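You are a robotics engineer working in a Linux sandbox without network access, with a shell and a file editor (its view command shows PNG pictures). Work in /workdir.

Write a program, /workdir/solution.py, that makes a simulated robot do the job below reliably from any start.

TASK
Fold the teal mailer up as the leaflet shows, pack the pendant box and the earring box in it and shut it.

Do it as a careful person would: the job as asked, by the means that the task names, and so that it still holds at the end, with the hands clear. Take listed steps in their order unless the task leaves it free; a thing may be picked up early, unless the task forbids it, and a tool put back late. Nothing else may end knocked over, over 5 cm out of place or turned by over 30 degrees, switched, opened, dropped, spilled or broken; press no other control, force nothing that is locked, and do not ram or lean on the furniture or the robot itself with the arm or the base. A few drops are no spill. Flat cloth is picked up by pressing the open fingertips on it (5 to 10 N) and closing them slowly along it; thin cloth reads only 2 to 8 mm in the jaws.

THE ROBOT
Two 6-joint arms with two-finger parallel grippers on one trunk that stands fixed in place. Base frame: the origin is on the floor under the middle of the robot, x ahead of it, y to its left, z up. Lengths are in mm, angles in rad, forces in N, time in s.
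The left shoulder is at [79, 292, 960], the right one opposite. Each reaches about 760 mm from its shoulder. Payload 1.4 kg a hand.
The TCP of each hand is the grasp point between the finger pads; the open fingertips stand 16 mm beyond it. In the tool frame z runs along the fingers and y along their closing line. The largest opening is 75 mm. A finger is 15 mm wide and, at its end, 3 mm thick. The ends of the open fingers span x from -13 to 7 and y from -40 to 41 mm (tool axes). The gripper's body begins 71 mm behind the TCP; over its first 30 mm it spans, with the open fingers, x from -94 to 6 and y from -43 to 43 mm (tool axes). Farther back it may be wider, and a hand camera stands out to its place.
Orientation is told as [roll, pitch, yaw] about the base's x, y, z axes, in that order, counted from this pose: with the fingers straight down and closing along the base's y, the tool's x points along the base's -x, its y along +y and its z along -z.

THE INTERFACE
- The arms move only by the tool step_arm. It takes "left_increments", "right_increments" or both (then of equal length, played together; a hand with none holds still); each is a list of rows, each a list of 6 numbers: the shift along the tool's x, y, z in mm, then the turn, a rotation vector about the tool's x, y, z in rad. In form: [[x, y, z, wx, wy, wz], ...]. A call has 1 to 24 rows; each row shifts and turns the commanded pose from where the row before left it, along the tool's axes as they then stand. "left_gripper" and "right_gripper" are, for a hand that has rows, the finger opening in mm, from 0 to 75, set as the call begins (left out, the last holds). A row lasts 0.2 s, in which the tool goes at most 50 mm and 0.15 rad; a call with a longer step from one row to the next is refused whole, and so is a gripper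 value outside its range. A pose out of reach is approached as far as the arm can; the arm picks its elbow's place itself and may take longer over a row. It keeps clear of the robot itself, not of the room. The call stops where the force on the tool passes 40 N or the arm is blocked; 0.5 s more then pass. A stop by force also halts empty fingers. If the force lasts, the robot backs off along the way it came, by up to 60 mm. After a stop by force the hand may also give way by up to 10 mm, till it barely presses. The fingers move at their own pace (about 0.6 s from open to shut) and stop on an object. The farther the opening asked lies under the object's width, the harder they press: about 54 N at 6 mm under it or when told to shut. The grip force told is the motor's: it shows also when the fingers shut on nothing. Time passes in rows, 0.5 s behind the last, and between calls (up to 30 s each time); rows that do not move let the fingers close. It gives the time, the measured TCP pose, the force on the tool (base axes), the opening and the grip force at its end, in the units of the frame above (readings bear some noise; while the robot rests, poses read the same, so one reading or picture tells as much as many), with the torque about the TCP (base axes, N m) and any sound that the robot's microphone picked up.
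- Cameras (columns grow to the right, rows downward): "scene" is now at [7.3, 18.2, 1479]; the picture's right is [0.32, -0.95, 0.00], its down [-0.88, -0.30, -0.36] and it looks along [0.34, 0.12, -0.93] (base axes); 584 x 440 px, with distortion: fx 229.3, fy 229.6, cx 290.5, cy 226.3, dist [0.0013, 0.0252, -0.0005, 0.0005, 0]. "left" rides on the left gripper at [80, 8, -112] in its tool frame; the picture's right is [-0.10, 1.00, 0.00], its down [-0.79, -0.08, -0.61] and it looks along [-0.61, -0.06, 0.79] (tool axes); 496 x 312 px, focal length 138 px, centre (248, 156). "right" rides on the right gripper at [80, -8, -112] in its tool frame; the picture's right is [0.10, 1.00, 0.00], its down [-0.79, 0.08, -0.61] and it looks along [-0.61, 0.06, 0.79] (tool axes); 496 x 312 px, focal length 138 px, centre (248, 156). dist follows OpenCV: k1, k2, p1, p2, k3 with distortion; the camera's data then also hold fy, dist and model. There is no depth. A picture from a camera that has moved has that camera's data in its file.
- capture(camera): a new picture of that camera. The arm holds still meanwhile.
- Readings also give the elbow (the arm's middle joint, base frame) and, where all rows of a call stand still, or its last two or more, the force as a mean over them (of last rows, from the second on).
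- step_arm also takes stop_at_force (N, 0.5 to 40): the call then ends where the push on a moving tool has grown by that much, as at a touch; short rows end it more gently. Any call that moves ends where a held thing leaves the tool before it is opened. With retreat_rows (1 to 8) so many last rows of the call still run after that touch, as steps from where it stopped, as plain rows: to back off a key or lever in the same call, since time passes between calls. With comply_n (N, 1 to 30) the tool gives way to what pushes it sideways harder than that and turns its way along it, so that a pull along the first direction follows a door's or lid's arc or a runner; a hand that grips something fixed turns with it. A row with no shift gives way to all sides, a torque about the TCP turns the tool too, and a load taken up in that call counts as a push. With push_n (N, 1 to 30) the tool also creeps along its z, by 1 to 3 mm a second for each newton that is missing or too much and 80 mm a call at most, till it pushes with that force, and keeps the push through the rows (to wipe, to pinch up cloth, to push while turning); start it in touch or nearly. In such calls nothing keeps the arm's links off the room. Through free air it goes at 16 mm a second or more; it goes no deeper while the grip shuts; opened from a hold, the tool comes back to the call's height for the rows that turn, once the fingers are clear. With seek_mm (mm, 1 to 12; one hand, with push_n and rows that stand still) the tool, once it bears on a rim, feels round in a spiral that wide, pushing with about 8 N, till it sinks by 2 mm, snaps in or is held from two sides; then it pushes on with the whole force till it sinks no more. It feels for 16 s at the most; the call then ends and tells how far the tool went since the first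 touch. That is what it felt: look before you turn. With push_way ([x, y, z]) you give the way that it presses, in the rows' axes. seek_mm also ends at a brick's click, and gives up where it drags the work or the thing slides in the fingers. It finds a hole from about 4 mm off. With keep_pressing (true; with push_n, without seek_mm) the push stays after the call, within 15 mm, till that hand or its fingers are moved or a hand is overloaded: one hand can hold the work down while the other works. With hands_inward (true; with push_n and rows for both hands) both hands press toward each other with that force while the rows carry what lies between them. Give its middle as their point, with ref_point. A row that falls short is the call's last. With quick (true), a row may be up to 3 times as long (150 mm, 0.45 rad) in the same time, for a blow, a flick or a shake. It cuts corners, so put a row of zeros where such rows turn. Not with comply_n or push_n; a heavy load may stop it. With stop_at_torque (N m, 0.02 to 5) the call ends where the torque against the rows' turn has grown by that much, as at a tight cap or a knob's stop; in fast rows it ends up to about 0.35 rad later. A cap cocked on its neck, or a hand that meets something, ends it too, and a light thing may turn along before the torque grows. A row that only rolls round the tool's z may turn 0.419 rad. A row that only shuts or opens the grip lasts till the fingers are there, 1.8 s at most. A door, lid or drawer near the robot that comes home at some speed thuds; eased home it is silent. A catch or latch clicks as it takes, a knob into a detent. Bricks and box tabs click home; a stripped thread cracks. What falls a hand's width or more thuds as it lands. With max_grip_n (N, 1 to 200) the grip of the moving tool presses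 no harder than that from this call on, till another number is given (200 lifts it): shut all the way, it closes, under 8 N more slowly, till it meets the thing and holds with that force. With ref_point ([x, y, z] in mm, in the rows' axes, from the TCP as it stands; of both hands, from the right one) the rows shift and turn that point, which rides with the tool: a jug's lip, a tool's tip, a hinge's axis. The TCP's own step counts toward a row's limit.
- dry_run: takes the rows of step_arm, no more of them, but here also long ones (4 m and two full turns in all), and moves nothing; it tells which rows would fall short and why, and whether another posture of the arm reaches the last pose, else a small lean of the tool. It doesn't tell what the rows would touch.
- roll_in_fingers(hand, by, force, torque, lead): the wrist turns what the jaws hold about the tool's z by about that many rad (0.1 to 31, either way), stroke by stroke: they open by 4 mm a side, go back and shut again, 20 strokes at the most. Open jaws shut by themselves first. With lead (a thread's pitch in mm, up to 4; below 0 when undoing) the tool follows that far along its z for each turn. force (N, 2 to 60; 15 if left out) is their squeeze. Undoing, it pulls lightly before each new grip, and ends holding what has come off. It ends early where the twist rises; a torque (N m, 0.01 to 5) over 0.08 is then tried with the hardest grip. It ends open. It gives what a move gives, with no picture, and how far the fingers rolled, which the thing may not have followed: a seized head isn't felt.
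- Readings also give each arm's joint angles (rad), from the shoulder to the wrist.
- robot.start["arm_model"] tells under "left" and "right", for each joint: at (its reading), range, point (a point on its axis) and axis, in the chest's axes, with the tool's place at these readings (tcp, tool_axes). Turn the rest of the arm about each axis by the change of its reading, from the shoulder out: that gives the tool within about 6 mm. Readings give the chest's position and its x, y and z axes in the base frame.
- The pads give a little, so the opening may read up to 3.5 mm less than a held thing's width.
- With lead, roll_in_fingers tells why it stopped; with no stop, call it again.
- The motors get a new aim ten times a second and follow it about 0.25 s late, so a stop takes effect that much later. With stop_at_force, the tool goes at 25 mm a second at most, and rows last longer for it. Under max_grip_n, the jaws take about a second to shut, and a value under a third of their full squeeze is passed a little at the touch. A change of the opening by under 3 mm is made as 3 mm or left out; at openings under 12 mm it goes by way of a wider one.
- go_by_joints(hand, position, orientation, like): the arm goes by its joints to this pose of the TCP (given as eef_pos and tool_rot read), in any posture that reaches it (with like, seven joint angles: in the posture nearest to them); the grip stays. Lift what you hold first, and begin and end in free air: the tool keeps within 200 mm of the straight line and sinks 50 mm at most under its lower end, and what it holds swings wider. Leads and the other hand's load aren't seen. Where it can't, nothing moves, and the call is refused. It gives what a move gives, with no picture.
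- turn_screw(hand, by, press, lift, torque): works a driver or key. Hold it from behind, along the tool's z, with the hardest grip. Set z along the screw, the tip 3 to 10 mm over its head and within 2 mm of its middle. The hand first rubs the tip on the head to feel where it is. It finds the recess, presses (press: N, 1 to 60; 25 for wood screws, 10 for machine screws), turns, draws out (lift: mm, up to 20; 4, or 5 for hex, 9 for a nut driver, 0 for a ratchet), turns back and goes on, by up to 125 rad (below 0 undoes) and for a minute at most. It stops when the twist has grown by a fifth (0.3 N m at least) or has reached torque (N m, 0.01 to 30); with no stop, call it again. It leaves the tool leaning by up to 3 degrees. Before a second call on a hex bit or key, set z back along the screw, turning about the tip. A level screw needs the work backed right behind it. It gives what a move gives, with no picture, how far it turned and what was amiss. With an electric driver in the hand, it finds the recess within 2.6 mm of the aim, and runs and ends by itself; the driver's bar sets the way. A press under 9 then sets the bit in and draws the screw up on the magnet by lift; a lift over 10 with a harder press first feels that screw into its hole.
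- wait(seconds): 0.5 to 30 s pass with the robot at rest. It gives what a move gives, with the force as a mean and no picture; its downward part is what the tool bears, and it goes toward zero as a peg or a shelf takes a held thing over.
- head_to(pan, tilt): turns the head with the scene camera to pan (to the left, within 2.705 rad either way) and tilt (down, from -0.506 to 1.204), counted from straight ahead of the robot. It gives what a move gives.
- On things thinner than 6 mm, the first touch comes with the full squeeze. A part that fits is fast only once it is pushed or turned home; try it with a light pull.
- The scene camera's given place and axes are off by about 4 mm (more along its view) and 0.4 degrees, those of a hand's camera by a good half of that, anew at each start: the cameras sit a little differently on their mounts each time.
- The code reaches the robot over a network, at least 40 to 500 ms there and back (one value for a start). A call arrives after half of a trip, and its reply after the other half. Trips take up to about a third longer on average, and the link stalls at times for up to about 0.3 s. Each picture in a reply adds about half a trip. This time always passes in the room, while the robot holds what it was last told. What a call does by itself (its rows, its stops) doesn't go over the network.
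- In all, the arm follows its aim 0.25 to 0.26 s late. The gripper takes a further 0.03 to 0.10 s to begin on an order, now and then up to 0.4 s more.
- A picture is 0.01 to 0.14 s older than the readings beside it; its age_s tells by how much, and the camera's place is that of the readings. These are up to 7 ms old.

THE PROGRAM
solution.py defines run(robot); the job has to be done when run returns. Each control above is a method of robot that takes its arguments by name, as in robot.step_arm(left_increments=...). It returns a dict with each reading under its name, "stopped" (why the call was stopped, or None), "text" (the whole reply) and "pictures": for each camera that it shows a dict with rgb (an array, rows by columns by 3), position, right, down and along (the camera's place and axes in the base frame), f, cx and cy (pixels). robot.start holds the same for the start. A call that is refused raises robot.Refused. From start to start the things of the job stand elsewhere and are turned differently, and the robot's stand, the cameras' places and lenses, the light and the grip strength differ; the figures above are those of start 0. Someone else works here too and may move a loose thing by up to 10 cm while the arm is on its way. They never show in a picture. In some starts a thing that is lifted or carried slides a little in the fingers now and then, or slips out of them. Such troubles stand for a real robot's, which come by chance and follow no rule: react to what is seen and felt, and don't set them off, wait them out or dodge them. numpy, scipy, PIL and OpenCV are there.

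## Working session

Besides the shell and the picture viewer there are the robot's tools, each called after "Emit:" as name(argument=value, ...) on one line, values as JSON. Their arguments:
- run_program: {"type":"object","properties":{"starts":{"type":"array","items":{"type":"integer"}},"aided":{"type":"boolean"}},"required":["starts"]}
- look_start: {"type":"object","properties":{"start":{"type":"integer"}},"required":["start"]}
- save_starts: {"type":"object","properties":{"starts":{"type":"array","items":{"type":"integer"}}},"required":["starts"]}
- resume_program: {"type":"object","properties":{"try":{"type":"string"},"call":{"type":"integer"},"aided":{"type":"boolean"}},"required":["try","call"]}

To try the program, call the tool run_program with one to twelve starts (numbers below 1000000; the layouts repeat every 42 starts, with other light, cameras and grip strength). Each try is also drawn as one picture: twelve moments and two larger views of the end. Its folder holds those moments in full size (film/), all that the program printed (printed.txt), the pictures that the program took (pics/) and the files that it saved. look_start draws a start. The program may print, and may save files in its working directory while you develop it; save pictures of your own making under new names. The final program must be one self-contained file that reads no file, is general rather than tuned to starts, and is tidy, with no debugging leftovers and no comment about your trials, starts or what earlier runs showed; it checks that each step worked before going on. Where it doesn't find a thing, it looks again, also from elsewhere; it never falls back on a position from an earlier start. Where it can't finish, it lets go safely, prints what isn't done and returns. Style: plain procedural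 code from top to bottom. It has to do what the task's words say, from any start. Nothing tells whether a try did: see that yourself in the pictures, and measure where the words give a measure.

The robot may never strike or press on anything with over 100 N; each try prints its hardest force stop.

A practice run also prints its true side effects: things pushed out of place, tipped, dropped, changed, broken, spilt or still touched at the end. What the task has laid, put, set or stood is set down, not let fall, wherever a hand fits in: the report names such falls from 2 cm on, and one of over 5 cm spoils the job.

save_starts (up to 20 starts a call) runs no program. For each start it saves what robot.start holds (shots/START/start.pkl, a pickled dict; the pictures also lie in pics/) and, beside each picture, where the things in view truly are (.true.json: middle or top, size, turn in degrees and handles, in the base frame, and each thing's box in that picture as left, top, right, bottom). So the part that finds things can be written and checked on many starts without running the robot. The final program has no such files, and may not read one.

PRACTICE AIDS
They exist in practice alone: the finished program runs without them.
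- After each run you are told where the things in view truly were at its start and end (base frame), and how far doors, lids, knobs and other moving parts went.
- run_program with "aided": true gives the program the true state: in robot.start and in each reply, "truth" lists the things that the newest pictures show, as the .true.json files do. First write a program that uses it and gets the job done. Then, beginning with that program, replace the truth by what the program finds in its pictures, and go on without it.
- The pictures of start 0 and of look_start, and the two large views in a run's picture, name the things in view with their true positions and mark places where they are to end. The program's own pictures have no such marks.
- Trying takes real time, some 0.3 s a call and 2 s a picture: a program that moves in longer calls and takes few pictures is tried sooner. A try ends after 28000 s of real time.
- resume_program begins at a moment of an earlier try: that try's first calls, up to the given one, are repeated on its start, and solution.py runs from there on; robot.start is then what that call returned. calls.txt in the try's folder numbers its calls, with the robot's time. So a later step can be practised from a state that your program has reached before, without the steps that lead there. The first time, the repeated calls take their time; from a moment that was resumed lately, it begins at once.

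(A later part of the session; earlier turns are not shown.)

Emit:
run_program(starts=[42,43,47,53,69,71,81,8,14,17,23,32], aided=true)

```text
start 42: the program ran to its end; ended at 204 s after 160 calls; force stops 1, the hardest at 41 N; side effects: none; picture: runs/083_start42/film.png
truly, at the start (base frame, mm): teal mailer middle [285.0, 130.0, 741.0], turned -8.0 degrees; pendant box middle [630.0, -201.0, 762.0], turned 67.0 degrees; teal mailer inside top [286.0, 134.0, 743.0], turned -8.0 degrees; earring box middle [549.0, -161.0, 761.0], turned 67.0 degrees; teal mailer right back ear middle [408.0, 196.0, 741.0], turned to 0.0 degrees (shut 90.0, open 0.0); teal mailer back wall middle [296.0, 213.0, 741.0], turned to -0.0 degrees (shut 90.0, open 0.0); teal mailer right outer wall middle [409.0, 114.0, 741.0], turned to -0.0 degrees (shut 90.0, open 0.0); teal mailer right lid wing middle [411.0, 279.0, 741.0], turned to 0.0 degrees (shut 90.0, open 0.0); teal mailer lid middle [307.0, 293.0, 741.0], turned to -0.0 degrees (shut 90.0, open 0.0); teal mailer right wall top middle [444.0, 109.0, 741.0], turned to -0.0 degrees (shut 90.0, open 0.0); teal mailer right inner wall middle [477.0, 105.0, 741.0], turned to -0.0 degrees (shut 90.0, open 0.0); teal mailer right front ear middle [386.0, 34.0, 741.0], turned to -0.0 degrees (shut 90.0, open 0.0); teal mailer front wall middle [274.0, 48.0, 741.0], turned to 0.0 degrees (shut 90.0, open 0.0); teal mailer left back ear middle [184.0, 226.0, 741.0], turned to 0.0 degrees (shut 90.0, open 0.0); teal mailer tuck flap middle [317.0, 370.0, 741.0], turned to -0.0 degrees (shut 90.0, open 0.0); teal mailer left lid wing middle [203.0, 307.0, 741.0], turned to 0.0 degrees (shut 90.0, open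 0.0)
truly, at the end (base frame, mm): teal mailer middle [365.0, 70.0, 742.0], turned -61.0 degrees; pendant box middle [630.0, -201.0, 762.0], turned 67.0 degrees; teal mailer inside top [368.0, 72.0, 743.0], turned -61.0 degrees; earring box middle [549.0, -161.0, 761.0], turned 67.0 degrees; teal mailer lid middle [509.0, 150.0, 741.0], turned to 0.0 degrees (shut 90.0, open 0.0); teal mailer right front ear middle [348.0, -68.0, 742.0], turned to 0.2 degrees (shut 90.0, open 0.0); teal mailer right lid wing middle [559.0, 58.0, 742.0], turned to 1.1 degrees (shut 90.0, open 0.0); teal mailer back wall middle [438.0, 110.0, 741.0], turned to -0.0 degrees (shut 90.0, open 0.0); teal mailer tuck flap middle [577.0, 187.0, 742.0], turned to 0.4 degrees (shut 90.0, open 0.0); teal mailer right outer wall middle [425.0, -39.0, 742.0], turned to 0.0 degrees (shut 90.0, open 0.0); teal mailer front wall middle [292.0, 30.0, 742.0], turned to 0.0 degrees (shut 90.0, open 0.0); teal mailer right back ear middle [491.0, 11.0, 742.0], turned to 0.4 degrees (shut 90.0, open 0.0); teal mailer right wall top middle [442.0, -70.0, 742.0], turned to 0.0 degrees (shut 90.0, open 0.0); teal mailer left lid wing middle [458.0, 242.0, 742.0], turned to 0.3 degrees (shut 90.0, open 0.0); teal mailer right inner wall middle [459.0, -99.0, 742.0], turned to -0.0 degrees (shut 90.0, open 0.0); teal mailer left back ear middle [382.0, 208.0, 742.0], turned to 0.3 degrees (shut 90.0, open 0.0)
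truly, parts that move: teal mailer right back ear turns from 90 (shut) to 0 (open) degrees: 0 at the start, 0 to 0.4 on the way, 0.4 at the end; teal mailer back wall turns from 90 (shut) to 0 (open) degrees: -0 at the start, -0.1 to -0 on the way, -0 at the end; teal mailer right outer wall turns from 90 (shut) to 0 (open) degrees: -0 at the start, -0 to 0.1 on the way, 0 at the end; teal mailer right lid wing turns from 90 (shut) to 0 (open) degrees: 0 at the start, 0 to 1.1 on the way, 1.1 at the end; teal mailer lid turns from 90 (shut) to 0 (open) degrees: -0 at the start, -0.1 to -0 on the way, 0 at the end; teal mailer right wall top turns from 90 (shut) to 0 (open) degrees: -0 at the start, -0 to 0.2 on the way, 0 at the end; teal mailer right inner wall turns from 90 (shut) to 0 (open) degrees: -0 at the start, -0 to -0 on the way, -0 at the end; teal mailer right front ear turns from 90 (shut) to 0 (open) degrees: -0 at the start, -0 to 0.2 on the way, 0.2 at the end

start 43: the program ran to its end; ended at 1368 s after 762 calls; force stops 2, the hardest at 44 N; side effects: none; picture: runs/083_start43/film.png
truly, at the start (base frame, mm): teal mailer middle [372.0, 20.0, 741.0], turned -30.0 degrees; pendant box middle [717.0, -149.0, 762.0], turned 91.0 degrees; teal mailer inside top [374.0, 24.0, 743.0], turned -30.0 degrees; earring box middle [627.0, -146.0, 761.0], turned 91.0 degrees; teal mailer left back ear middle [314.0, 147.0, 741.0], turned to 0.0 degrees (shut 90.0, open 0.0); teal mailer left outer wall middle [263.0, 83.0, 741.0], turned to -0.0 degrees (shut 90.0, open 0.0); teal mailer right front ear middle [429.0, -106.0, 741.0], turned to -0.0 degrees (shut 90.0, open 0.0); teal mailer left wall top middle [233.0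, 100.0, 741.0], turned to -0.0 degrees (shut 90.0, open 0.0); teal mailer back wall middle [413.0, 93.0, 741.0], turned to -0.0 degrees (shut 90.0, open 0.0); teal mailer front wall middle [330.0, -51.0, 741.0], turned to -0.0 degrees (shut 90.0, open 0.0); teal mailer left inner wall middle [203.0, 117.0, 741.0], turned to -0.0 degrees (shut 90.0, open 0.0); teal mailer left lid wing middle [362.0, 215.0, 741.0], turned to 0.0 degrees (shut 90.0, open 0.0); teal mailer left front ear middle [233.0, 6.0, 741.0], turned to -0.0 degrees (shut 90.0, open 0.0); teal mailer lid middle [453.0, 163.0, 741.0], turned to -0.0 degrees (shut 90.0, open 0.0); teal mailer right outer wall middle [480.0, -42.0, 741.0], turned to -0.0 degrees (shut 90.0, open 0.0); teal mailer right wall top middle [510.0, -59.0, 741.0], turned to -0.0 degrees (shut 90.0, open 0.0)
truly, at the end (base frame, mm): teal mailer middle [431.0, 29.0, 741.0], turned -80.0 degrees; pendant box middle [717.0, -149.0, 762.0], turned 91.0 degrees; teal mailer inside top [435.0, 30.0, 743.0], turned -80.0 degrees; earring box middle [627.0, -146.0, 761.0], turned 91.0 degrees; teal mailer left wall top middle [408.0, 160.0, 795.0], turned to 31.0 degrees (shut 90.0, open 0.0); teal mailer left inner wall middle [413.0, 133.0, 810.0], turned to 73.6 degrees (shut 90.0, open 0.0); teal mailer left outer wall middle [412.0, 141.0, 766.0], turned to 51.8 degrees (shut 90.0, open 0.0); teal mailer left lid wing middle [508.0, 149.0, 844.0], turned to 6.9 degrees (shut 90.0, open 0.0); teal mailer left front ear middle [384.0, 114.0, 773.0], turned to 87.5 degrees (shut 90.0, open 0.0); teal mailer right inner wall middle [464.0, -161.0, 749.0], turned to 11.5 degrees (shut 90.0, open 0.0); teal mailer right wall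 top middle [459.0, -128.0, 742.0], turned to 0.9 degrees (shut 90.0, open 0.0); teal mailer right front ear middle [416.0, -65.0, 773.0], turned to 88.7 degrees (shut 90.0, open 0.0); teal mailer right outer wall middle [453.0, -94.0, 742.0], turned to 0.7 degrees (shut 90.0, open 0.0); teal mailer front wall middle [378.0, 20.0, 773.0], turned to 85.0 degrees (shut 90.0, open 0.0); teal mailer right back ear middle [484.0, -51.0, 777.0], turned to 94.8 degrees (shut 90.0, open 0.0); mailer leaflet middle [633.0, 444.0, 873.0], turned -35.0 degrees
truly, parts that move: teal mailer left back ear turns from 90 (shut) to 0 (open) degrees: 0 at the start, -18.6 to 163.9 on the way, 91.5 at the end; teal mailer left outer wall turns from 90 (shut) to 0 (open) degrees: -0 at the start, -1.6 to 92.1 on the way, 51.8 at the end; teal mailer right front ear turns from 90 (shut) to 0 (open) degrees: -0 at the start, -27.9 to 157.8 on the way, 88.7 at the end; teal mailer left wall top turns from 90 (shut) to 0 (open) degrees: -0 at the start, -0 to 64.2 on the way, 31 at the end; teal mailer back wall turns from 90 (shut) to 0 (open) degrees: -0 at the start, -0.1 to 144 on the way, 73.6 at the end; teal mailer front wall turns from 90 (shut) to 0 (open) degrees: -0 at the start, -0 to 147.2 on the way, 85 at the end; teal mailer left inner wall turns from 90 (shut) to 0 (open) degrees: -0 at the start, -0 to 124 on the way, 73.6 at the end; teal mailer left lid wing turns from 90 (shut) to 0 (open) degrees: 0 at the start, -27.5 to 45.6 on the way, 6.9 at the end

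start 47: the program ran to its end; ended at 1482 s after 827 calls; force stops 2, the hardest at 44 N; side effects: none; picture: runs/083_start47/film.png
truly, at the start (base frame, mm): teal mailer middle [401.0, 195.0, 741.0], turned -84.0 degrees; pendant box middle [521.0, -166.0, 762.0], turned 151.0 degrees; teal mailer inside top [405.0, 196.0, 743.0], turned -84.0 degrees; earring box middle [473.0, -242.0, 761.0], turned 151.0 degrees; teal mailer front wall middle [319.0, 187.0, 741.0], turned to 0.0 degrees (shut 90.0, open 0.0); teal mailer right front ear middle [331.0, 75.0, 741.0], turned to -0.0 degrees (shut 90.0, open 0.0); teal mailer right outer wall middle [414.0, 71.0, 741.0], turned to -0.0 degrees (shut 90.0, open 0.0); teal mailer back wall middle [484.0, 204.0, 741.0], turned to -0.0 degrees (shut 90.0, open 0.0); teal mailer left front ear middle [308.0, 299.0, 741.0], turned to -0.0 degrees (shut 90.0, open 0.0); teal mailer right wall top middle [417.0, 36.0, 741.0], turned to -0.0 degrees (shut 90.0, open 0.0); teal mailer left outer wall middle [388.0, 320.0, 741.0], turned to -0.0 degrees (shut 90.0, open 0.0); teal mailer right back ear middle [494.0, 92.0, 741.0], turned to 0.0 degrees (shut 90.0, open 0.0); teal mailer right inner wall middle [421.0, 2.0, 741.0], turned to -0.0 degrees (shut 90.0, open 0.0); teal mailer left back ear middle [471.0, 315.0, 741.0], turned to 0.0 degrees (shut 90.0, open 0.0); teal mailer left wall top middle [385.0, 354.0, 741.0], turned to -0.0 degrees (shut 90.0, open 0.0); teal mailer lid middle [565.0, 212.0, 741.0], turned to -0.0 degrees (shut 90.0, open 0.0)
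truly, at the end (base frame, mm): teal mailer left wall top middle [395.0, 167.0, 804.0], turned to 93.1 degrees (shut 90.0, open 0.0); teal mailer left outer wall middle [395.0, 170.0, 773.0], turned to 89.6 degrees (shut 90.0, open 0.0); teal mailer lid middle [398.0, 76.0, 802.0], turned to 91.5 degrees (shut 90.0, open 0.0); teal mailer front wall middle [346.0, 75.0, 773.0], turned to 89.3 degrees (shut 90.0, open 0.0); order board middle [499.0, -205.0, 746.0], turned 148.0 degrees; teal mailer right wall top middle [400.0, -14.0, 805.0], turned to 80.4 degrees (shut 90.0, open 0.0); teal mailer right outer wall middle [400.0, -17.0, 773.0], turned to 89.6 degrees (shut 90.0, open 0.0); teal mailer right inner wall middle [400.0, -10.0, 775.0], turned to 98.9 degrees (shut 90.0, open 0.0)
truly, parts that move: teal mailer front wall turns from 90 (shut) to 0 (open) degrees: 0 at the start, 0 to 147.8 on the way, 89.3 at the end; teal mailer right front ear turns from 90 (shut) to 0 (open) degrees: -0 at the start, -24.3 to 154.8 on the way, 89.5 at the end; teal mailer right outer wall turns from 90 (shut) to 0 (open) degrees: -0 at the start, -0.2 to 90.4 on the way, 89.6 at the end; teal mailer back wall turns from 90 (shut) to 0 (open) degrees: -0 at the start, -0.1 to 146.6 on the way, 91.2 at the end; teal mailer left front ear turns from 90 (shut) to 0 (open) degrees: -0 at the start, -30.6 to 154.8 on the way, 89.4 at the end; teal mailer right wall top turns from 90 (shut) to 0 (open) degrees: -0 at the start, -0 to 98.6 on the way, 80.4 at the end; teal mailer left outer wall turns from 90 (shut) to 0 (open) degrees: -0 at the start, -0.2 to 93.6 on the way, 89.6 at the end; teal mailer right back ear turns from 90 (shut) to 0 (open) degrees: 0 at the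 start, -24.1 to 158 on the way, 89.5 at the end

start 53: the program ran to its end; ended at 1583 s after 852 calls; force stops 0; side effects: none; picture: runs/083_start53/film.png
truly, at the start (base frame, mm): teal mailer middle [252.0, 101.0, 741.0], turned -23.0 degrees; pendant box middle [604.0, -80.0, 762.0], turned -152.0 degrees; teal mailer inside top [253.0, 104.0, 743.0], turned -23.0 degrees; earring box middle [641.0, -162.0, 761.0], turned -152.0 degrees; teal mailer right back ear middle [387.0, 132.0, 741.0], turned to 0.0 degrees (shut 90.0, open 0.0); teal mailer back wall middle [284.0, 177.0, 741.0], turned to -0.0 degrees (shut 90.0, open 0.0); teal mailer right lid wing middle [413.0, 211.0, 741.0], turned to 0.0 degrees (shut 90.0, open 0.0); teal mailer lid middle [316.0, 252.0, 741.0], turned to -0.0 degrees (shut 90.0, open 0.0); teal mailer right outer wall middle [367.0, 52.0, 741.0], turned to -0.0 degrees (shut 90.0, open 0.0); teal mailer tuck flap middle [346.0, 324.0, 741.0], turned to -0.0 degrees (shut 90.0, open 0.0); teal mailer right wall top middle [399.0, 38.0, 741.0], turned to -0.0 degrees (shut 90.0, open 0.0); teal mailer left lid wing middle [219.0, 293.0, 741.0], turned to 0.0 degrees (shut 90.0, open 0.0); teal mailer left back ear middle [180.0, 220.0, 741.0], turned to 0.0 degrees (shut 90.0, open 0.0); teal mailer right inner wall middle [430.0, 25.0, 741.0], turned to -0.0 degrees (shut 90.0, open 0.0); teal mailer right front ear middle [323.0, -18.0, 741.0], turned to -0.0 degrees (shut 90.0, open 0.0); teal mailer front wall middle [219.0, 25.0, 741.0], turned to 0.0 degrees (shut 90.0, open 0.0)
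truly, at the end (base frame, mm): teal mailer middle [453.0, 54.0, 741.0], turned -66.0 degrees; pendant box middle [463.0, 25.0, 753.0], turned -154.0 degrees; teal mailer inside top [457.0, 56.0, 743.0], turned -66.0 degrees; earring box middle [428.0, 79.0, 752.0], turned -158.0 degrees; teal mailer left lid wing middle [449.0, 141.0, 855.0], turned to 91.7 degrees (shut 90.0, open 0.0); teal mailer left wall top middle [416.0, 137.0, 804.0], turned to 93.2 degrees (shut 90.0, open 0.0); teal mailer left outer wall middle [415.0, 140.0, 773.0], turned to 89.6 degrees (shut 90.0, open 0.0); teal mailer left inner wall middle [418.0, 133.0, 773.0], turned to 86.1 degrees (shut 90.0, open 0.0); teal mailer tuck flap middle [506.0, 78.0, 932.0], turned to -0.6 degrees (shut 90.0, open 0.0); mailer leaflet middle [561.0, 447.0, 873.0], turned -30.0 degrees; teal mailer lid middle [503.0, 76.0, 854.0], turned to -1.3 degrees (shut 90.0, open 0.0); teal mailer front wall middle [406.0, 33.0, 773.0], turned to 89.2 degrees (shut 90.0, open 0.0); teal mailer back wall middle [501.0, 75.0, 773.0], turned to 89.1 degrees (shut 90.0, open 0.0); teal mailer right wall top middle [490.0, -28.0, 805.0], turned to 80.8 degrees (shut 90.0, open 0.0); teal mailer right lid wing middle [515.0, -7.0, 855.0], turned to 92.0 degrees (shut 90.0, open 0.0); teal mailer right outer wall middle [491.0, -31.0, 773.0], turned to 89.6 degrees (shut 90.0, open 0.0)
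truly, parts that move: teal mailer right back ear turns from 90 (shut) to 0 (open) degrees: 0 at the start, -36.7 to 150.9 on the way, 89.4 at the end; teal mailer back wall turns from 90 (shut) to 0 (open) degrees: -0 at the start, -0.1 to 150.9 on the way, 89.1 at the end; teal mailer right lid wing turns from 90 (shut) to 0 (open) degrees: 0 at the start, -0.4 to 164.2 on the way, 92 at the end; teal mailer lid turns from 90 (shut) to 0 (open) degrees: -0 at the start, -5.3 to 5.7 on the way, -1.3 at the end; teal mailer right outer wall turns from 90 (shut) to 0 (open) degrees: -0 at the start, -0.7 to 90.4 on the way, 89.6 at the end; teal mailer tuck flap turns from 90 (shut) to 0 (open) degrees: -0 at the start, -0.6 to 0.4 on the way, -0.6 at the end; teal mailer right wall top turns from 90 (shut) to 0 (open) degrees: -0 at the start, -4.4 to 99.2 on the way, 80.8 at the end; teal mailer left lid wing turns from 90 (shut) to 0 (open) degrees: 0 at the start, -28 to 164.4 on the way, 91.7 at the end

start 69: the program ran to its end; ended at 1524 s after 954 calls; force stops 3, the hardest at 48 N; side effects: none; picture: runs/083_start69/film.png
truly, at the start (base frame, mm): teal mailer middle [492.0, 124.0, 741.0], turned -7.0 degrees; pendant box middle [725.0, -145.0, 762.0], turned 7.0 degrees; teal mailer inside top [492.0, 128.0, 743.0], turned -7.0 degrees; earring box middle [719.0, -55.0, 761.0], turned 7.0 degrees; teal mailer left wall top middle [333.0, 143.0, 741.0], turned to -0.0 degrees (shut 90.0, open 0.0); teal mailer left outer wall middle [367.0, 139.0, 741.0], turned to -0.0 degrees (shut 90.0, open 0.0); teal mailer left back ear middle [389.0, 218.0, 741.0], turned to 0.0 degrees (shut 90.0, open 0.0); teal mailer left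 inner wall middle [299.0, 147.0, 741.0], turned to -0.0 degrees (shut 90.0, open 0.0); teal mailer left front ear middle [370.0, 56.0, 741.0], turned to -0.0 degrees (shut 90.0, open 0.0); teal mailer left lid wing middle [407.0, 300.0, 741.0], turned to 0.0 degrees (shut 90.0, open 0.0); teal mailer back wall middle [501.0, 207.0, 741.0], turned to -0.0 degrees (shut 90.0, open 0.0); teal mailer front wall middle [482.0, 42.0, 741.0], turned to 0.0 degrees (shut 90.0, open 0.0); teal mailer lid middle [511.0, 287.0, 741.0], turned to -0.0 degrees (shut 90.0, open 0.0); teal mailer tuck flap middle [520.0, 364.0, 741.0], turned to -0.0 degrees (shut 90.0, open 0.0); teal mailer right back ear middle [613.0, 192.0, 741.0], turned to 0.0 degrees (shut 90.0, open 0.0); teal mailer right outer wall middle [616.0, 109.0, 741.0], turned to -0.0 degrees (shut 90.0, open 0.0)
truly, at the end (base frame, mm): teal mailer middle [387.0, 61.0, 741.0], turned -50.0 degrees; pendant box middle [725.0, -145.0, 762.0], turned 7.0 degrees; teal mailer inside top [390.0, 64.0, 743.0], turned -50.0 degrees; earring box middle [719.0, -55.0, 761.0], turned 7.0 degrees; teal mailer left lid wing middle [398.0, 207.0, 839.0], turned to -4.2 degrees (shut 90.0, open 0.0); teal mailer left inner wall middle [318.0, 144.0, 814.0], turned to 73.6 degrees (shut 90.0, open 0.0); teal mailer left wall top middle [302.0, 163.0, 794.0], turned to 22.6 degrees (shut 90.0, open 0.0); teal mailer tuck flap middle [502.0, 158.0, 900.0], turned to 0.2 degrees (shut 90.0, open 0.0); teal mailer left back ear middle [359.0, 153.0, 776.0], turned to 94.5 degrees (shut 90.0, open 0.0); teal mailer left outer wall middle [315.0, 148.0, 766.0], turned to 51.8 degrees (shut 90.0, open 0.0); teal mailer lid middle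 [464.0, 126.0, 840.0], turned to -24.8 degrees (shut 90.0, open 0.0); teal mailer left front ear middle [306.0, 112.0, 772.0], turned to 86.1 degrees (shut 90.0, open 0.0); teal mailer back wall middle [433.0, 99.0, 772.0], turned to 74.7 degrees (shut 90.0, open 0.0); teal mailer front wall middle [348.0, 28.0, 773.0], turned to 89.8 degrees (shut 90.0, open 0.0); teal mailer right front ear middle [423.0, -27.0, 772.0], turned to 87.6 degrees (shut 90.0, open 0.0); teal mailer right lid wing middle [532.0, 45.0, 840.0], turned to 0.2 degrees (shut 90.0, open 0.0)
truly, parts that move: teal mailer left wall top turns from 90 (shut) to 0 (open) degrees: -0 at the start, -0.1 to 62.7 on the way, 22.6 at the end; teal mailer left outer wall turns from 90 (shut) to 0 (open) degrees: -0 at the start, -0.2 to 91.1 on the way, 51.8 at the end; teal mailer left back ear turns from 90 (shut) to 0 (open) degrees: 0 at the start, -36.8 to 152.1 on the way, 94.5 at the end; teal mailer left inner wall turns from 90 (shut) to 0 (open) degrees: -0 at the start, -0.1 to 123 on the way, 73.6 at the end; teal mailer left front ear turns from 90 (shut) to 0 (open) degrees: -0 at the start, -66 to 152.4 on the way, 86.1 at the end; teal mailer left lid wing turns from 90 (shut) to 0 (open) degrees: 0 at the start, -29.1 to 53.6 on the way, -4.2 at the end; teal mailer back wall turns from 90 (shut) to 0 (open) degrees: -0 at the start, -0.1 to 151.1 on the way, 74.7 at the end; teal mailer front wall turns from 90 (shut) to 0 (open) degrees: 0 at the start, 0 to 157.4 on the way, 89.8 at the end

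start 71: the program ran to its end; ended at 1496 s after 823 calls; force stops 0; side effects: none; picture: runs/083_start71/film.png
truly, at the start (base frame, mm): teal mailer middle [448.0, 69.0, 741.0], turned -51.0 degrees; pendant box middle [745.0, -151.0, 762.0], turned 116.0 degrees; teal mailer inside top [451.0, 72.0, 743.0], turned -51.0 degrees; earring box middle [662.0, -186.0, 761.0], turned 116.0 degrees; teal mailer left front ear middle [314.0, 106.0, 741.0], turned to -0.0 degrees (shut 90.0, open 0.0); teal mailer left outer wall middle [370.0, 167.0, 741.0], turned to -0.0 degrees (shut 90.0, open 0.0); teal mailer left wall top middle [348.0, 194.0, 741.0], turned to -0.0 degrees (shut 90.0, open 0.0); teal mailer left inner wall middle [326.0, 220.0, 741.0], turned to -0.0 degrees (shut 90.0, open 0.0); teal mailer front wall middle [384.0, 17.0, 741.0], turned to 0.0 degrees (shut 90.0, open 0.0); teal mailer right front ear middle [455.0, -69.0, 741.0], turned to -0.0 degrees (shut 90.0, open 0.0); teal mailer left back ear middle [441.0, 208.0, 741.0], turned to 0.0 degrees (shut 90.0, open 0.0); teal mailer back wall middle [513.0, 122.0, 741.0], turned to -0.0 degrees (shut 90.0, open 0.0); teal mailer right outer wall middle [527.0, -28.0, 741.0], turned to -0.0 degrees (shut 90.0, open 0.0); teal mailer right wall top middle [549.0, -55.0, 741.0], turned to -0.0 degrees (shut 90.0, open 0.0); teal mailer right inner wall middle [570.0, -81.0, 741.0], turned to -0.0 degrees (shut 90.0, open 0.0); teal mailer left lid wing middle [510.0, 254.0, 741.0], turned to 0.0 degrees (shut 90.0, open 0.0)
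truly, at the end (base frame, mm): teal mailer left wall top middle [372.0, 150.0, 805.0], turned to 89.9 degrees (shut 90.0, open 0.0); teal mailer left outer wall middle [370.0, 153.0, 773.0], turned to 89.6 degrees (shut 90.0, open 0.0); teal mailer left inner wall middle [374.0, 147.0, 774.0], turned to 89.4 degrees (shut 90.0, open 0.0); teal mailer lid middle [422.0, 75.0, 802.0], turned to 91.5 degrees (shut 90.0, open 0.0); teal mailer back wall middle [465.0, 103.0, 773.0], turned to 91.0 degrees (shut 90.0, open 0.0); teal mailer front wall middle [379.0, 46.0, 773.0], turned to 89.4 degrees (shut 90.0, open 0.0); teal mailer right wall top middle [472.0, 0.0, 805.0], turned to 80.7 degrees (shut 90.0, open 0.0); teal mailer right lid wing middle [469.0, 8.0, 779.0], turned to 90.6 degrees (shut 90.0, open 0.0); teal mailer right outer wall middle [474.0, -3.0, 773.0], turned to 89.6 degrees (shut 90.0, open 0.0); mailer leaflet middle [703.0, 405.0, 873.0], turned -31.0 degrees
truly, parts that move: teal mailer left front ear turns from 90 (shut) to 0 (open) degrees: -0 at the start, -72.5 to 153.9 on the way, 89.4 at the end; teal mailer left outer wall turns from 90 (shut) to 0 (open) degrees: -0 at the start, -0.2 to 93.2 on the way, 89.6 at the end; teal mailer left wall top turns from 90 (shut) to 0 (open) degrees: -0 at the start, -0 to 93.9 on the way, 89.9 at the end; teal mailer left inner wall turns from 90 (shut) to 0 (open) degrees: -0 at the start, -0.2 to 110.2 on the way, 89.4 at the end; teal mailer front wall turns from 90 (shut) to 0 (open) degrees: 0 at the start, 0 to 159.5 on the way, 89.4 at the end; teal mailer right front ear turns from 90 (shut) to 0 (open) degrees: -0 at the start, -72.5 to 152 on the way, 89.5 at the end; teal mailer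 left back ear turns from 90 (shut) to 0 (open) degrees: 0 at the start, -40.9 to 158 on the way, 89.5 at the end; teal mailer back wall turns from 90 (shut) to 0 (open) degrees: -0 at the start, -0.1 to 152.1 on the way, 91 at the end

start 81: the program ran to its end; ended at 1405 s after 869 calls; force stops 1, the hardest at 47 N; side effects: none; picture: runs/083_start81/film.png
truly, at the start (base frame, mm): teal mailer middle [416.0, 74.0, 741.0], turned -62.0 degrees; pendant box middle [714.0, -33.0, 762.0], turned 119.0 degrees; teal mailer inside top [420.0, 76.0, 743.0], turned -62.0 degrees; earring box middle [634.0, -73.0, 761.0], turned 119.0 degrees; teal mailer left front ear middle [291.0, 134.0, 741.0], turned to -0.0 degrees (shut 90.0, open 0.0); teal mailer left outer wall middle [357.0, 184.0, 741.0], turned to -0.0 degrees (shut 90.0, open 0.0); teal mailer left wall top middle [340.0, 214.0, 741.0], turned to -0.0 degrees (shut 90.0, open 0.0); teal mailer left inner wall middle [324.0, 244.0, 741.0], turned to -0.0 degrees (shut 90.0, open 0.0); teal mailer front wall middle [344.0, 34.0, 741.0], turned to 0.0 degrees (shut 90.0, open 0.0); teal mailer left back ear middle [434.0, 212.0, 741.0], turned to 0.0 degrees (shut 90.0, open 0.0); teal mailer back wall middle [490.0, 114.0, 741.0], turned to -0.0 degrees (shut 90.0, open 0.0); teal mailer right front ear middle [398.0, -64.0, 741.0], turned to -0.0 degrees (shut 90.0, open 0.0); teal mailer left lid wing middle [511.0, 245.0, 741.0], turned to 0.0 degrees (shut 90.0, open 0.0); teal mailer right outer wall middle [476.0, -36.0, 741.0], turned to -0.0 degrees (shut 90.0, open 0.0); teal mailer lid middle [561.0, 152.0, 741.0], turned to -0.0 degrees (shut 90.0, open 0.0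); teal mailer right back ear middle [542.0, 14.0, 741.0], turned to 0.0 degrees (shut 90.0, open 0.0)
truly, at the end (base frame, mm): teal mailer middle [445.0, 45.0, 741.0], turned -89.0 degrees; teal mailer inside top [449.0, 45.0, 743.0], turned -89.0 degrees; earring box middle [634.0, -73.0, 761.0], turned 119.0 degrees; teal mailer left inner wall middle [443.0, 172.0, 799.0], turned to 73.0 degrees (shut 90.0, open 0.0); teal mailer left front ear middle [413.0, 136.0, 773.0], turned to 86.0 degrees (shut 90.0, open 0.0); teal mailer left outer wall middle [443.0, 166.0, 757.0], turned to 29.8 degrees (shut 90.0, open 0.0); teal mailer left lid wing middle [538.0, 151.0, 845.0], turned to 0.9 degrees (shut 90.0, open 0.0); teal mailer right inner wall middle [447.0, -148.0, 749.0], turned to 12.0 degrees (shut 90.0, open 0.0); teal mailer left back ear middle [484.0, 140.0, 777.0], turned to 77.6 degrees (shut 90.0, open 0.0); mailer leaflet middle [598.0, 460.0, 873.0], turned -36.0 degrees; teal mailer front wall middle [392.0, 44.0, 773.0], turned to 87.0 degrees (shut 90.0, open 0.0); teal mailer right front ear middle [415.0, -47.0, 773.0], turned to 85.5 degrees (shut 90.0, open 0.0); teal mailer right outer wall middle [446.0, -80.0, 742.0], turned to 0.0 degrees (shut 90.0, open 0.0); teal mailer right lid wing middle [541.0, -59.0, 845.0], turned to 0.0 degrees (shut 90.0, open 0.0); teal mailer lid middle [540.0, 46.0, 845.0], turned to -7.3 degrees (shut 90.0, open 0.0); teal mailer tuck flap middle [575.0, 47.0, 915.0], turned to 0.1 degrees (shut 90.0, open 0.0)
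truly, parts that move: teal mailer left front ear turns from 90 (shut) to 0 (open) degrees: -0 at the start, -74.4 to 155 on the way, 86 at the end; teal mailer left outer wall turns from 90 (shut) to 0 (open) degrees: -0 at the start, -0.6 to 92 on the way, 29.8 at the end; teal mailer left wall top turns from 90 (shut) to 0 (open) degrees: -0 at the start, -0 to 77.5 on the way, 37.5 at the end; teal mailer left inner wall turns from 90 (shut) to 0 (open) degrees: -0 at the start, -0 to 122.7 on the way, 73 at the end; teal mailer front wall turns from 90 (shut) to 0 (open) degrees: 0 at the start, 0 to 160.1 on the way, 87 at the end; teal mailer left back ear turns from 90 (shut) to 0 (open) degrees: 0 at the start, -33.6 to 154.9 on the way, 77.6 at the end; teal mailer back wall turns from 90 (shut) to 0 (open) degrees: -0 at the start, -0.1 to 150.1 on the way, 70.3 at the end; teal mailer right front ear turns from 90 (shut) to 0 (open) degrees: -0 at the start, -74.4 to 156.7 on the way, 85.5 at the end

start 8: the program ran to its end; ended at 1399 s after 870 calls; force stops 5, the hardest at 47 N; side effects: parcel board was pushed out of place; picture: runs/083_start8/film.png
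truly, at the start (base frame, mm): teal mailer middle [271.0, 140.0, 741.0], turned -34.0 degrees; pendant box middle [631.0, -19.0, 762.0], turned 83.0 degrees; teal mailer inside top [273.0, 143.0, 743.0], turned -34.0 degrees; earring box middle [543.0, -5.0, 761.0], turned 83.0 degrees; teal mailer lid middle [364.0, 276.0, 741.0], turned to -0.0 degrees (shut 90.0, open 0.0); teal mailer back wall middle [318.0, 209.0, 741.0], turned to -0.0 degrees (shut 90.0, open 0.0); teal mailer left lid wing middle [277.0, 335.0, 741.0], turned to 0.0 degrees (shut 90.0, open 0.0); teal mailer tuck flap middle [408.0, 340.0, 741.0], turned to -0.0 degrees (shut 90.0, open 0.0); teal mailer left back ear middle [224.0, 271.0, 741.0], turned to 0.0 degrees (shut 90.0, open 0.0); teal mailer right lid wing middle [450.0, 216.0, 741.0], turned to 0.0 degrees (shut 90.0, open 0.0); teal mailer right back ear middle [410.0, 144.0, 741.0], turned to 0.0 degrees (shut 90.0, open 0.0); teal mailer left outer wall middle [168.0, 210.0, 741.0], turned to -0.0 degrees (shut 90.0, open 0.0); teal mailer right outer wall middle [374.0, 69.0, 741.0], turned to -0.0 degrees (shut 90.0, open 0.0); teal mailer front wall middle [224.0, 72.0, 741.0], turned to 0.0 degrees (shut 90.0, open 0.0); mailer leaflet middle [518.0, 498.0, 873.0], turned -45.0 degrees; teal mailer right wall top middle [403.0, 50.0, 741.0], turned to -0.0 degrees (shut 90.0, open 0.0)
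truly, at the end (base frame, mm): teal mailer left wall top middle [443.0, 143.0, 805.0], turned to 90.2 degrees (shut 90.0, open 0.0); teal mailer left outer wall middle [443.0, 146.0, 773.0], turned to 89.6 degrees (shut 90.0, open 0.0); teal mailer left inner wall middle [444.0, 139.0, 774.0], turned to 89.1 degrees (shut 90.0, open 0.0); mailer leaflet middle [528.0, 512.0, 873.0], turned -42.0 degrees; teal mailer lid middle [457.0, 54.0, 804.0], turned to 89.0 degrees (shut 90.0, open 0.0); teal mailer tuck flap middle [409.0, 46.0, 776.0], turned to 90.6 degrees (shut 90.0, open 0.0); teal mailer front wall middle [406.0, 46.0, 773.0], turned to 89.2 degrees (shut 90.0, open 0.0); teal mailer right wall top middle [471.0, -35.0, 805.0], turned to 83.9 degrees (shut 90.0, open 0.0); teal mailer right outer wall middle [471.0, -39.0, 773.0], turned to 89.6 degrees (shut 90.0, open 0.0); teal mailer right lid wing middle [470.0, -27.0, 781.0], turned to 89.0 degrees (shut 90.0, open 0.0); teal mailer right inner wall middle [470.0, -32.0, 775.0], turned to 95.4 degrees (shut 90.0, open 0.0); teal mailer back wall middle [507.0, 62.0, 773.0], turned to 91.1 degrees (shut 90.0, open 0.0)
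truly, parts that move: teal mailer lid turns from 90 (shut) to 0 (open) degrees: -0 at the start, -5.3 to 89.1 on the way, 89 at the end; teal mailer back wall turns from 90 (shut) to 0 (open) degrees: -0 at the start, -0.1 to 150.2 on the way, 91.1 at the end; teal mailer left lid wing turns from 90 (shut) to 0 (open) degrees: 0 at the start, -28 to 163.7 on the way, 89.4 at the end; teal mailer tuck flap turns from 90 (shut) to 0 (open) degrees: -0 at the start, -0 to 132.8 on the way, 90.6 at the end; teal mailer left back ear turns from 90 (shut) to 0 (open) degrees: 0 at the start, -33.5 to 150 on the way, 89.4 at the end; teal mailer right lid wing turns from 90 (shut) to 0 (open) degrees: 0 at the start, 0 to 146.9 on the way, 89 at the end; teal mailer right back ear turns from 90 (shut) to 0 (open) degrees: 0 at the start, -33.5 to 153.7 on the way, 89.4 at the end; teal mailer left outer wall turns from 90 (shut) to 0 (open) degrees: -0 at the start, -0.2 to 90.4 on the way, 89.6 at the end

start 14: the program ran to its end; ended at 1516 s after 870 calls; force stops 2, the hardest at 45 N; side effects: none; picture: runs/083_start14/film.png
truly, at the start (base frame, mm): teal mailer middle [362.0, -5.0, 741.0], turned -28.0 degrees; pendant box middle [555.0, -218.0, 762.0], turned -52.0 degrees; teal mailer inside top [364.0, -1.0, 743.0], turned -28.0 degrees; earring box middle [629.0, -167.0, 761.0], turned -52.0 degrees; teal mailer left outer wall middle [251.0, 53.0, 741.0], turned to -0.0 degrees (shut 90.0, open 0.0); teal mailer left wall top middle [221.0, 69.0, 741.0], turned to -0.0 degrees (shut 90.0, open 0.0); teal mailer left back ear middle [300.0, 120.0, 741.0], turned to 0.0 degrees (shut 90.0, open 0.0); teal mailer left inner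 wall middle [190.0, 85.0, 741.0], turned to -0.0 degrees (shut 90.0, open 0.0); teal mailer left front ear middle [225.0, -25.0, 741.0], turned to -0.0 degrees (shut 90.0, open 0.0); teal mailer back wall middle [401.0, 69.0, 741.0], turned to -0.0 degrees (shut 90.0, open 0.0); teal mailer front wall middle [324.0, -78.0, 741.0], turned to 0.0 degrees (shut 90.0, open 0.0); teal mailer left lid wing middle [345.0, 190.0, 741.0], turned to 0.0 degrees (shut 90.0, open 0.0); teal mailer lid middle [438.0, 141.0, 741.0], turned to -0.0 degrees (shut 90.0, open 0.0); teal mailer right back ear middle [500.0, 16.0, 741.0], turned to 0.0 degrees (shut 90.0, open 0.0); teal mailer right outer wall middle [473.0, -62.0, 741.0], turned to -0.0 degrees (shut 90.0, open 0.0); teal mailer right front ear middle [424.0, -129.0, 741.0], turned to -0.0 degrees (shut 90.0, open 0.0)
truly, at the end (base frame, mm): teal mailer middle [413.0, 36.0, 742.0], turned -59.0 degrees; pendant box middle [555.0, -218.0, 762.0], turned -52.0 degrees; teal mailer inside top [416.0, 38.0, 743.0], turned -59.0 degrees; earring box middle [629.0, -167.0, 761.0], turned -52.0 degrees; teal mailer left lid wing middle [411.0, 157.0, 854.0], turned to -5.8 degrees (shut 90.0, open 0.0); teal mailer left inner wall middle [357.0, 131.0, 815.0], turned to 71.5 degrees (shut 90.0, open 0.0); teal mailer left outer wall middle [355.0, 133.0, 766.0], turned to 51.1 degrees (shut 90.0, open 0.0); teal mailer left back ear middle [392.0, 129.0, 772.0], turned to 87.2 degrees (shut 90.0, open 0.0); teal mailer tuck flap middle [470.0, 70.0, 931.0], turned to -0.5 degrees (shut 90.0, open 0.0); teal mailer left front ear middle [342.0, 100.0, 771.0], turned to 87.3 degrees (shut 90.0, open 0.0); teal mailer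 lid middle [462.0, 65.0, 854.0], turned to -5.7 degrees (shut 90.0, open 0.0); teal mailer back wall middle [457.0, 62.0, 773.0], turned to 89.5 degrees (shut 90.0, open 0.0); teal mailer right front ear middle [436.0, -59.0, 771.0], turned to 80.3 degrees (shut 90.0, open 0.0); teal mailer right inner wall middle [511.0, -130.0, 749.0], turned to 12.2 degrees (shut 90.0, open 0.0); teal mailer front wall middle [369.0, 10.0, 773.0], turned to 91.3 degrees (shut 90.0, open 0.0); teal mailer right wall top middle [494.0, -102.0, 742.0], turned to 1.1 degrees (shut 90.0, open 0.0)
truly, parts that move: teal mailer left outer wall turns from 90 (shut) to 0 (open) degrees: -0 at the start, -0.2 to 97.2 on the way, 51.1 at the end; teal mailer left wall top turns from 90 (shut) to 0 (open) degrees: -0 at the start, -0.5 to 65.9 on the way, 21.3 at the end; teal mailer left back ear turns from 90 (shut) to 0 (open) degrees: 0 at the start, -53.2 to 157.4 on the way, 87.2 at the end; teal mailer left inner wall turns from 90 (shut) to 0 (open) degrees: -0 at the start, -0 to 130.7 on the way, 71.5 at the end; teal mailer left front ear turns from 90 (shut) to 0 (open) degrees: -0 at the start, -74 to 156.8 on the way, 87.3 at the end; teal mailer back wall turns from 90 (shut) to 0 (open) degrees: -0 at the start, -0 to 155.1 on the way, 89.5 at the end; teal mailer front wall turns from 90 (shut) to 0 (open) degrees: 0 at the start, 0 to 160.1 on the way, 91.3 at the end; teal mailer left lid wing turns from 90 (shut) to 0 (open) degrees: 0 at the start, -29.1 to 54.4 on the way, -5.8 at the end

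start 17: the program ran to its end; ended at 1342 s after 905 calls; force stops 3, the hardest at 47 N; side effects: none; picture: runs/083_start17/film.png
truly, at the start (base frame, mm): teal mailer middle [416.0, 91.0, 741.0], turned -36.0 degrees; pendant box middle [623.0, -149.0, 762.0], turned -48.0 degrees; teal mailer inside top [419.0, 94.0, 743.0], turned -36.0 degrees; earring box middle [693.0, -93.0, 761.0], turned -48.0 degrees; teal mailer left lid wing middle [430.0, 285.0, 741.0], turned to 0.0 degrees (shut 90.0, open 0.0); mailer leaflet middle [631.0, 390.0, 873.0], turned -40.0 degrees; teal mailer left back ear middle [374.0, 223.0, 741.0], turned to 0.0 degrees (shut 90.0, open 0.0); teal mailer left inner wall middle [261.0, 206.0, 741.0], turned to -0.0 degrees (shut 90.0, open 0.0); teal mailer tuck flap middle [560.0, 285.0, 741.0], turned to -0.0 degrees (shut 90.0, open 0.0); teal mailer left wall top middle [288.0, 186.0, 741.0], turned to -0.0 degrees (shut 90.0, open 0.0); teal mailer lid middle [514.0, 223.0, 741.0], turned to -0.0 degrees (shut 90.0, open 0.0); teal mailer left outer wall middle [316.0, 165.0, 741.0], turned to -0.0 degrees (shut 90.0, open 0.0); teal mailer back wall middle [466.0, 158.0, 741.0], turned to -0.0 degrees (shut 90.0, open 0.0)
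truly, at the end (base frame, mm): teal mailer middle [443.0, -3.0, 741.0], turned -78.0 degrees; pendant box middle [623.0, -149.0, 762.0], turned -48.0 degrees; teal mailer inside top [447.0, -2.0, 743.0], turned -78.0 degrees; earring box middle [693.0, -93.0, 761.0], turned -48.0 degrees; teal mailer left wall top middle [416.0, 127.0, 795.0], turned to 28.1 degrees (shut 90.0, open 0.0); teal mailer left inner wall middle [421.0, 101.0, 812.0], turned to 72.8 degrees (shut 90.0, open 0.0); teal mailer left lid wing middle [497.0, 115.0, 851.0], turned to 2.0 degrees (shut 90.0, open 0.0); teal mailer left outer wall middle [420.0, 108.0, 766.0], turned to 52.0 degrees (shut 90.0, open 0.0); teal mailer right inner wall middle [482.0, -191.0, 752.0], turned to 16.5 degrees (shut 90.0, open 0.0); teal mailer left front ear middle [393.0, 81.0, 774.0], turned to 84.4 degrees (shut 90.0, open 0.0); teal mailer right front ear middle [430.0, -100.0, 774.0], turned to 83.5 degrees (shut 90.0, open 0.0); teal mailer right wall top middle [475.0, -159.0, 742.0], turned to 0.7 degrees (shut 90.0, open 0.0); teal mailer right outer wall middle [468.0, -125.0, 742.0], turned to 0.5 degrees (shut 90.0, open 0.0); teal mailer right lid wing middle [540.0, -90.0, 851.0], turned to 0.1 degrees (shut 90.0, open 0.0); teal mailer right back ear middle [494.0, -86.0, 775.0], turned to 86.3 degrees (shut 90.0, open 0.0); mailer leaflet middle [635.0, 394.0, 873.0], turned -40.0 degrees
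truly, parts that move: teal mailer left lid wing turns from 90 (shut) to 0 (open) degrees: 0 at the start, -28.8 to 40.6 on the way, 2 at the end; teal mailer left back ear turns from 90 (shut) to 0 (open) degrees: 0 at the start, -28.3 to 143.8 on the way, 89.2 at the end; teal mailer left inner wall turns from 90 (shut) to 0 (open) degrees: -0 at the start, -0.2 to 122.4 on the way, 72.8 at the end; teal mailer tuck flap turns from 90 (shut) to 0 (open) degrees: -0 at the start, -0 to 0.2 on the way, 0.1 at the end; teal mailer left wall top turns from 90 (shut) to 0 (open) degrees: -0 at the start, -0.5 to 76.3 on the way, 28.1 at the end; teal mailer lid turns from 90 (shut) to 0 (open) degrees: -0 at the start, -10.6 to 7.1 on the way, -10.6 at the end; teal mailer left outer wall turns from 90 (shut) to 0 (open) degrees: -0 at the start, -0.2 to 92 on the way, 52 at the end; teal mailer back wall turns from 90 (shut) to 0 (open) degrees: -0 at the start, -0.1 to 148.7 on the way, 81.4 at the end

start 23: the program ran to its end; ended at 1514 s after 677 calls; force stops 1, the hardest at 40 N; side effects: none; picture: runs/083_start23/film.png
truly, at the start (base frame, mm): teal mailer middle [398.0, 44.0, 741.0], turned -64.0 degrees; pendant box middle [700.0, -108.0, 762.0], turned 169.0 degrees; teal mailer inside top [402.0, 46.0, 743.0], turned -64.0 degrees; earring box middle [679.0, -195.0, 761.0], turned 169.0 degrees; teal mailer left front ear middle [275.0, 109.0, 741.0], turned to -0.0 degrees (shut 90.0, open 0.0); teal mailer front wall middle [324.0, 7.0, 741.0], turned to 0.0 degrees (shut 90.0, open 0.0); teal mailer left outer wall middle [343.0, 156.0, 741.0], turned to -0.0 degrees (shut 90.0, open 0.0); teal mailer left wall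 top middle [327.0, 187.0, 741.0], turned to -0.0 degrees (shut 90.0, open 0.0); teal mailer left inner wall middle [312.0, 218.0, 741.0], turned to -0.0 degrees (shut 90.0, open 0.0); teal mailer left back ear middle [421.0, 181.0, 741.0], turned to 0.0 degrees (shut 90.0, open 0.0); teal mailer back wall middle [473.0, 81.0, 741.0], turned to -0.0 degrees (shut 90.0, open 0.0); teal mailer right front ear middle [376.0, -93.0, 741.0], turned to -0.0 degrees (shut 90.0, open 0.0); teal mailer right outer wall middle [454.0, -68.0, 741.0], turned to -0.0 degrees (shut 90.0, open 0.0); teal mailer left lid wing middle [499.0, 212.0, 741.0], turned to 0.0 degrees (shut 90.0, open 0.0); teal mailer right back ear middle [522.0, -20.0, 741.0], turned to 0.0 degrees (shut 90.0, open 0.0); teal mailer lid middle [546.0, 118.0, 741.0], turned to -0.0 degrees (shut 90.0, open 0.0)
truly, at the end (base frame, mm): teal mailer middle [494.0, 52.0, 793.0], turned -97.0 degrees; pendant box middle [704.0, -116.0, 762.0], turned 168.0 degrees; teal mailer inside top [496.0, 51.0, 789.0], turned -97.0 degrees; earring box middle [681.0, -202.0, 761.0], turned 168.0 degrees; teal mailer right inner wall middle [476.0, -141.0, 793.0], turned to 12.1 degrees (shut 90.0, open 0.0); teal mailer right wall top middle [474.0, -107.0, 793.0], turned to 0.6 degrees (shut 90.0, open 0.0); teal mailer left outer wall middle [529.0, 165.0, 793.0], turned to 40.5 degrees (shut 90.0, open 0.0); teal mailer left front ear middle [540.0, 138.0, 832.0], turned to 85.3 degrees (shut 90.0, open 0.0); teal mailer left wall top middle [555.0, 189.0, 793.0], turned to 0.8 degrees (shut 90.0, open 0.0); mailer leaflet middle [598.0, 450.0, 873.0], turned -43.0 degrees; teal mailer right outer wall middle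 [478.0, -72.0, 793.0], turned to -0.2 degrees (shut 90.0, open 0.0); teal mailer left inner wall middle [585.0, 204.0, 794.0], turned to 16.1 degrees (shut 90.0, open 0.0); teal mailer front wall middle [523.0, 48.0, 854.0], turned to 73.7 degrees (shut 90.0, open 0.0); teal mailer right front ear middle [517.0, -43.0, 832.0], turned to 88.2 degrees (shut 90.0, open 0.0)
truly, parts that move: teal mailer left front ear turns from 90 (shut) to 0 (open) degrees: -0 at the start, -31.1 to 151.3 on the way, 85.3 at the end; teal mailer front wall turns from 90 (shut) to 0 (open) degrees: 0 at the start, 0 to 147.9 on the way, 73.7 at the end; teal mailer left outer wall turns from 90 (shut) to 0 (open) degrees: -0 at the start, -0.2 to 90 on the way, 40.5 at the end; teal mailer left wall top turns from 90 (shut) to 0 (open) degrees: -0 at the start, -0 to 12.4 on the way, 0.8 at the end; teal mailer left inner wall turns from 90 (shut) to 0 (open) degrees: -0 at the start, -0 to 40.6 on the way, 16.1 at the end; teal mailer left back ear turns from 90 (shut) to 0 (open) degrees: 0 at the start, -31.8 to 158.3 on the way, 88.2 at the end; teal mailer back wall turns from 90 (shut) to 0 (open) degrees: -0 at the start, -0 to 149.5 on the way, 89.4 at the end; teal mailer right front ear turns from 90 (shut) to 0 (open) degrees: -0 at the start, -31.1 to 157.3 on the way, 88.2 at the end

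start 32: the program ran to its end; ended at 1516 s after 894 calls; force stops 0; side effects: none; picture: runs/083_start32/film.png
truly, at the start (base frame, mm): teal mailer middle [280.0, 71.0, 741.0], turned -44.0 degrees; pendant box middle [604.0, -146.0, 762.0], turned 58.0 degrees; teal mailer inside top [282.0, 74.0, 743.0], turned -44.0 degrees; earring box middle [530.0, -95.0, 761.0], turned 58.0 degrees; teal mailer back wall middle [338.0, 131.0, 741.0], turned to -0.0 degrees (shut 90.0, open 0.0); teal mailer left back ear middle [255.0, 208.0, 741.0], turned to 0.0 degrees (shut 90.0, open 0.0); teal mailer lid middle [394.0, 189.0, 741.0], turned to -0.0 degrees (shut 90.0, open 0.0); teal mailer left outer wall middle [190.0, 158.0, 741.0], turned to -0.0 degrees (shut 90.0, open 0.0); teal mailer left lid wing middle [318.0, 262.0, 741.0], turned to 0.0 degrees (shut 90.0, open 0.0); teal mailer front wall middle [222.0, 12.0, 741.0], turned to 0.0 degrees (shut 90.0, open 0.0); teal mailer right back ear middle [417.0, 52.0, 741.0], turned to 0.0 degrees (shut 90.0, open 0.0); teal mailer left wall top middle [165.0, 182.0, 741.0], turned to -0.0 degrees (shut 90.0, open 0.0); teal mailer left front ear middle [142.0, 91.0, 741.0], turned to -0.0 degrees (shut 90.0, open 0.0); teal mailer right outer wall middle [370.0, -16.0, 741.0], turned to -0.0 degrees (shut 90.0, open 0.0); teal mailer right lid wing middle [469.0, 116.0, 741.0], turned to 0.0 degrees (shut 90.0, open 0.0); teal mailer left inner wall middle [140.0, 206.0, 741.0], turned to -0.0 degrees (shut 90.0, open 0.0)
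truly, at the end (base frame, mm): teal mailer middle [382.0, 48.0, 741.0], turned -86.0 degrees; pendant box middle [647.0, -154.0, 762.0], turned 58.0 degrees; teal mailer inside top [386.0, 49.0, 743.0], turned -86.0 degrees; earring box middle [378.0, 80.0, 752.0], turned 3.0 degrees; teal mailer left lid wing middle [430.0, 157.0, 854.0], turned to -3.2 degrees (shut 90.0, open 0.0); teal mailer left wall top middle [375.0, 138.0, 805.0], turned to 79.9 degrees (shut 90.0, open 0.0); teal mailer left outer wall middle [375.0, 142.0, 773.0], turned to 89.6 degrees (shut 90.0, open 0.0); teal mailer left inner wall middle [376.0, 135.0, 775.0], turned to 99.3 degrees (shut 90.0, open 0.0); teal mailer tuck flap middle [439.0, 52.0, 932.0], turned to 0.1 degrees (shut 90.0, open 0.0); teal mailer right lid wing middle [443.0, -53.0, 854.0], turned to -0.4 degrees (shut 90.0, open 0.0); mailer leaflet middle [571.0, 418.0, 873.0], turned -40.0 degrees; teal mailer lid middle [436.0, 52.0, 854.0], turned to -1.4 degrees (shut 90.0, open 0.0); teal mailer right wall top middle [388.0, -42.0, 805.0], turned to 79.4 degrees (shut 90.0, open 0.0); teal mailer front wall middle [330.0, 45.0, 773.0], turned to 89.3 degrees (shut 90.0, open 0.0); teal mailer right outer wall middle [388.0, -45.0, 773.0], turned to 89.6 degrees (shut 90.0, open 0.0); teal mailer right inner wall middle [388.0, -38.0, 775.0], turned to 99.8 degrees (shut 90.0, open 0.0)
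truly, parts that move: teal mailer back wall turns from 90 (shut) to 0 (open) degrees: -0 at the start, -0.1 to 151.3 on the way, 89.1 at the end; teal mailer left back ear turns from 90 (shut) to 0 (open) degrees: 0 at the start, -39.2 to 151.9 on the way, 89.4 at the end; teal mailer lid turns from 90 (shut) to 0 (open) degrees: -0 at the start, -2.3 to 8.1 on the way, -1.4 at the end; teal mailer left outer wall turns from 90 (shut) to 0 (open) degrees: -0 at the start, -0.2 to 94.5 on the way, 89.6 at the end; teal mailer left lid wing turns from 90 (shut) to 0 (open) degrees: 0 at the start, -27.9 to 56.3 on the way, -3.2 at the end; teal mailer front wall turns from 90 (shut) to 0 (open) degrees: 0 at the start, 0 to 143.4 on the way, 89.3 at the end; teal mailer right back ear turns from 90 (shut) to 0 (open) degrees: 0 at the start, -39.2 to 149.8 on the way, 89.5 at the end; teal mailer left wall top turns from 90 (shut) to 0 (open) degrees: -0 at the start, -0 to 91.7 on the way, 79.9 at the end
```

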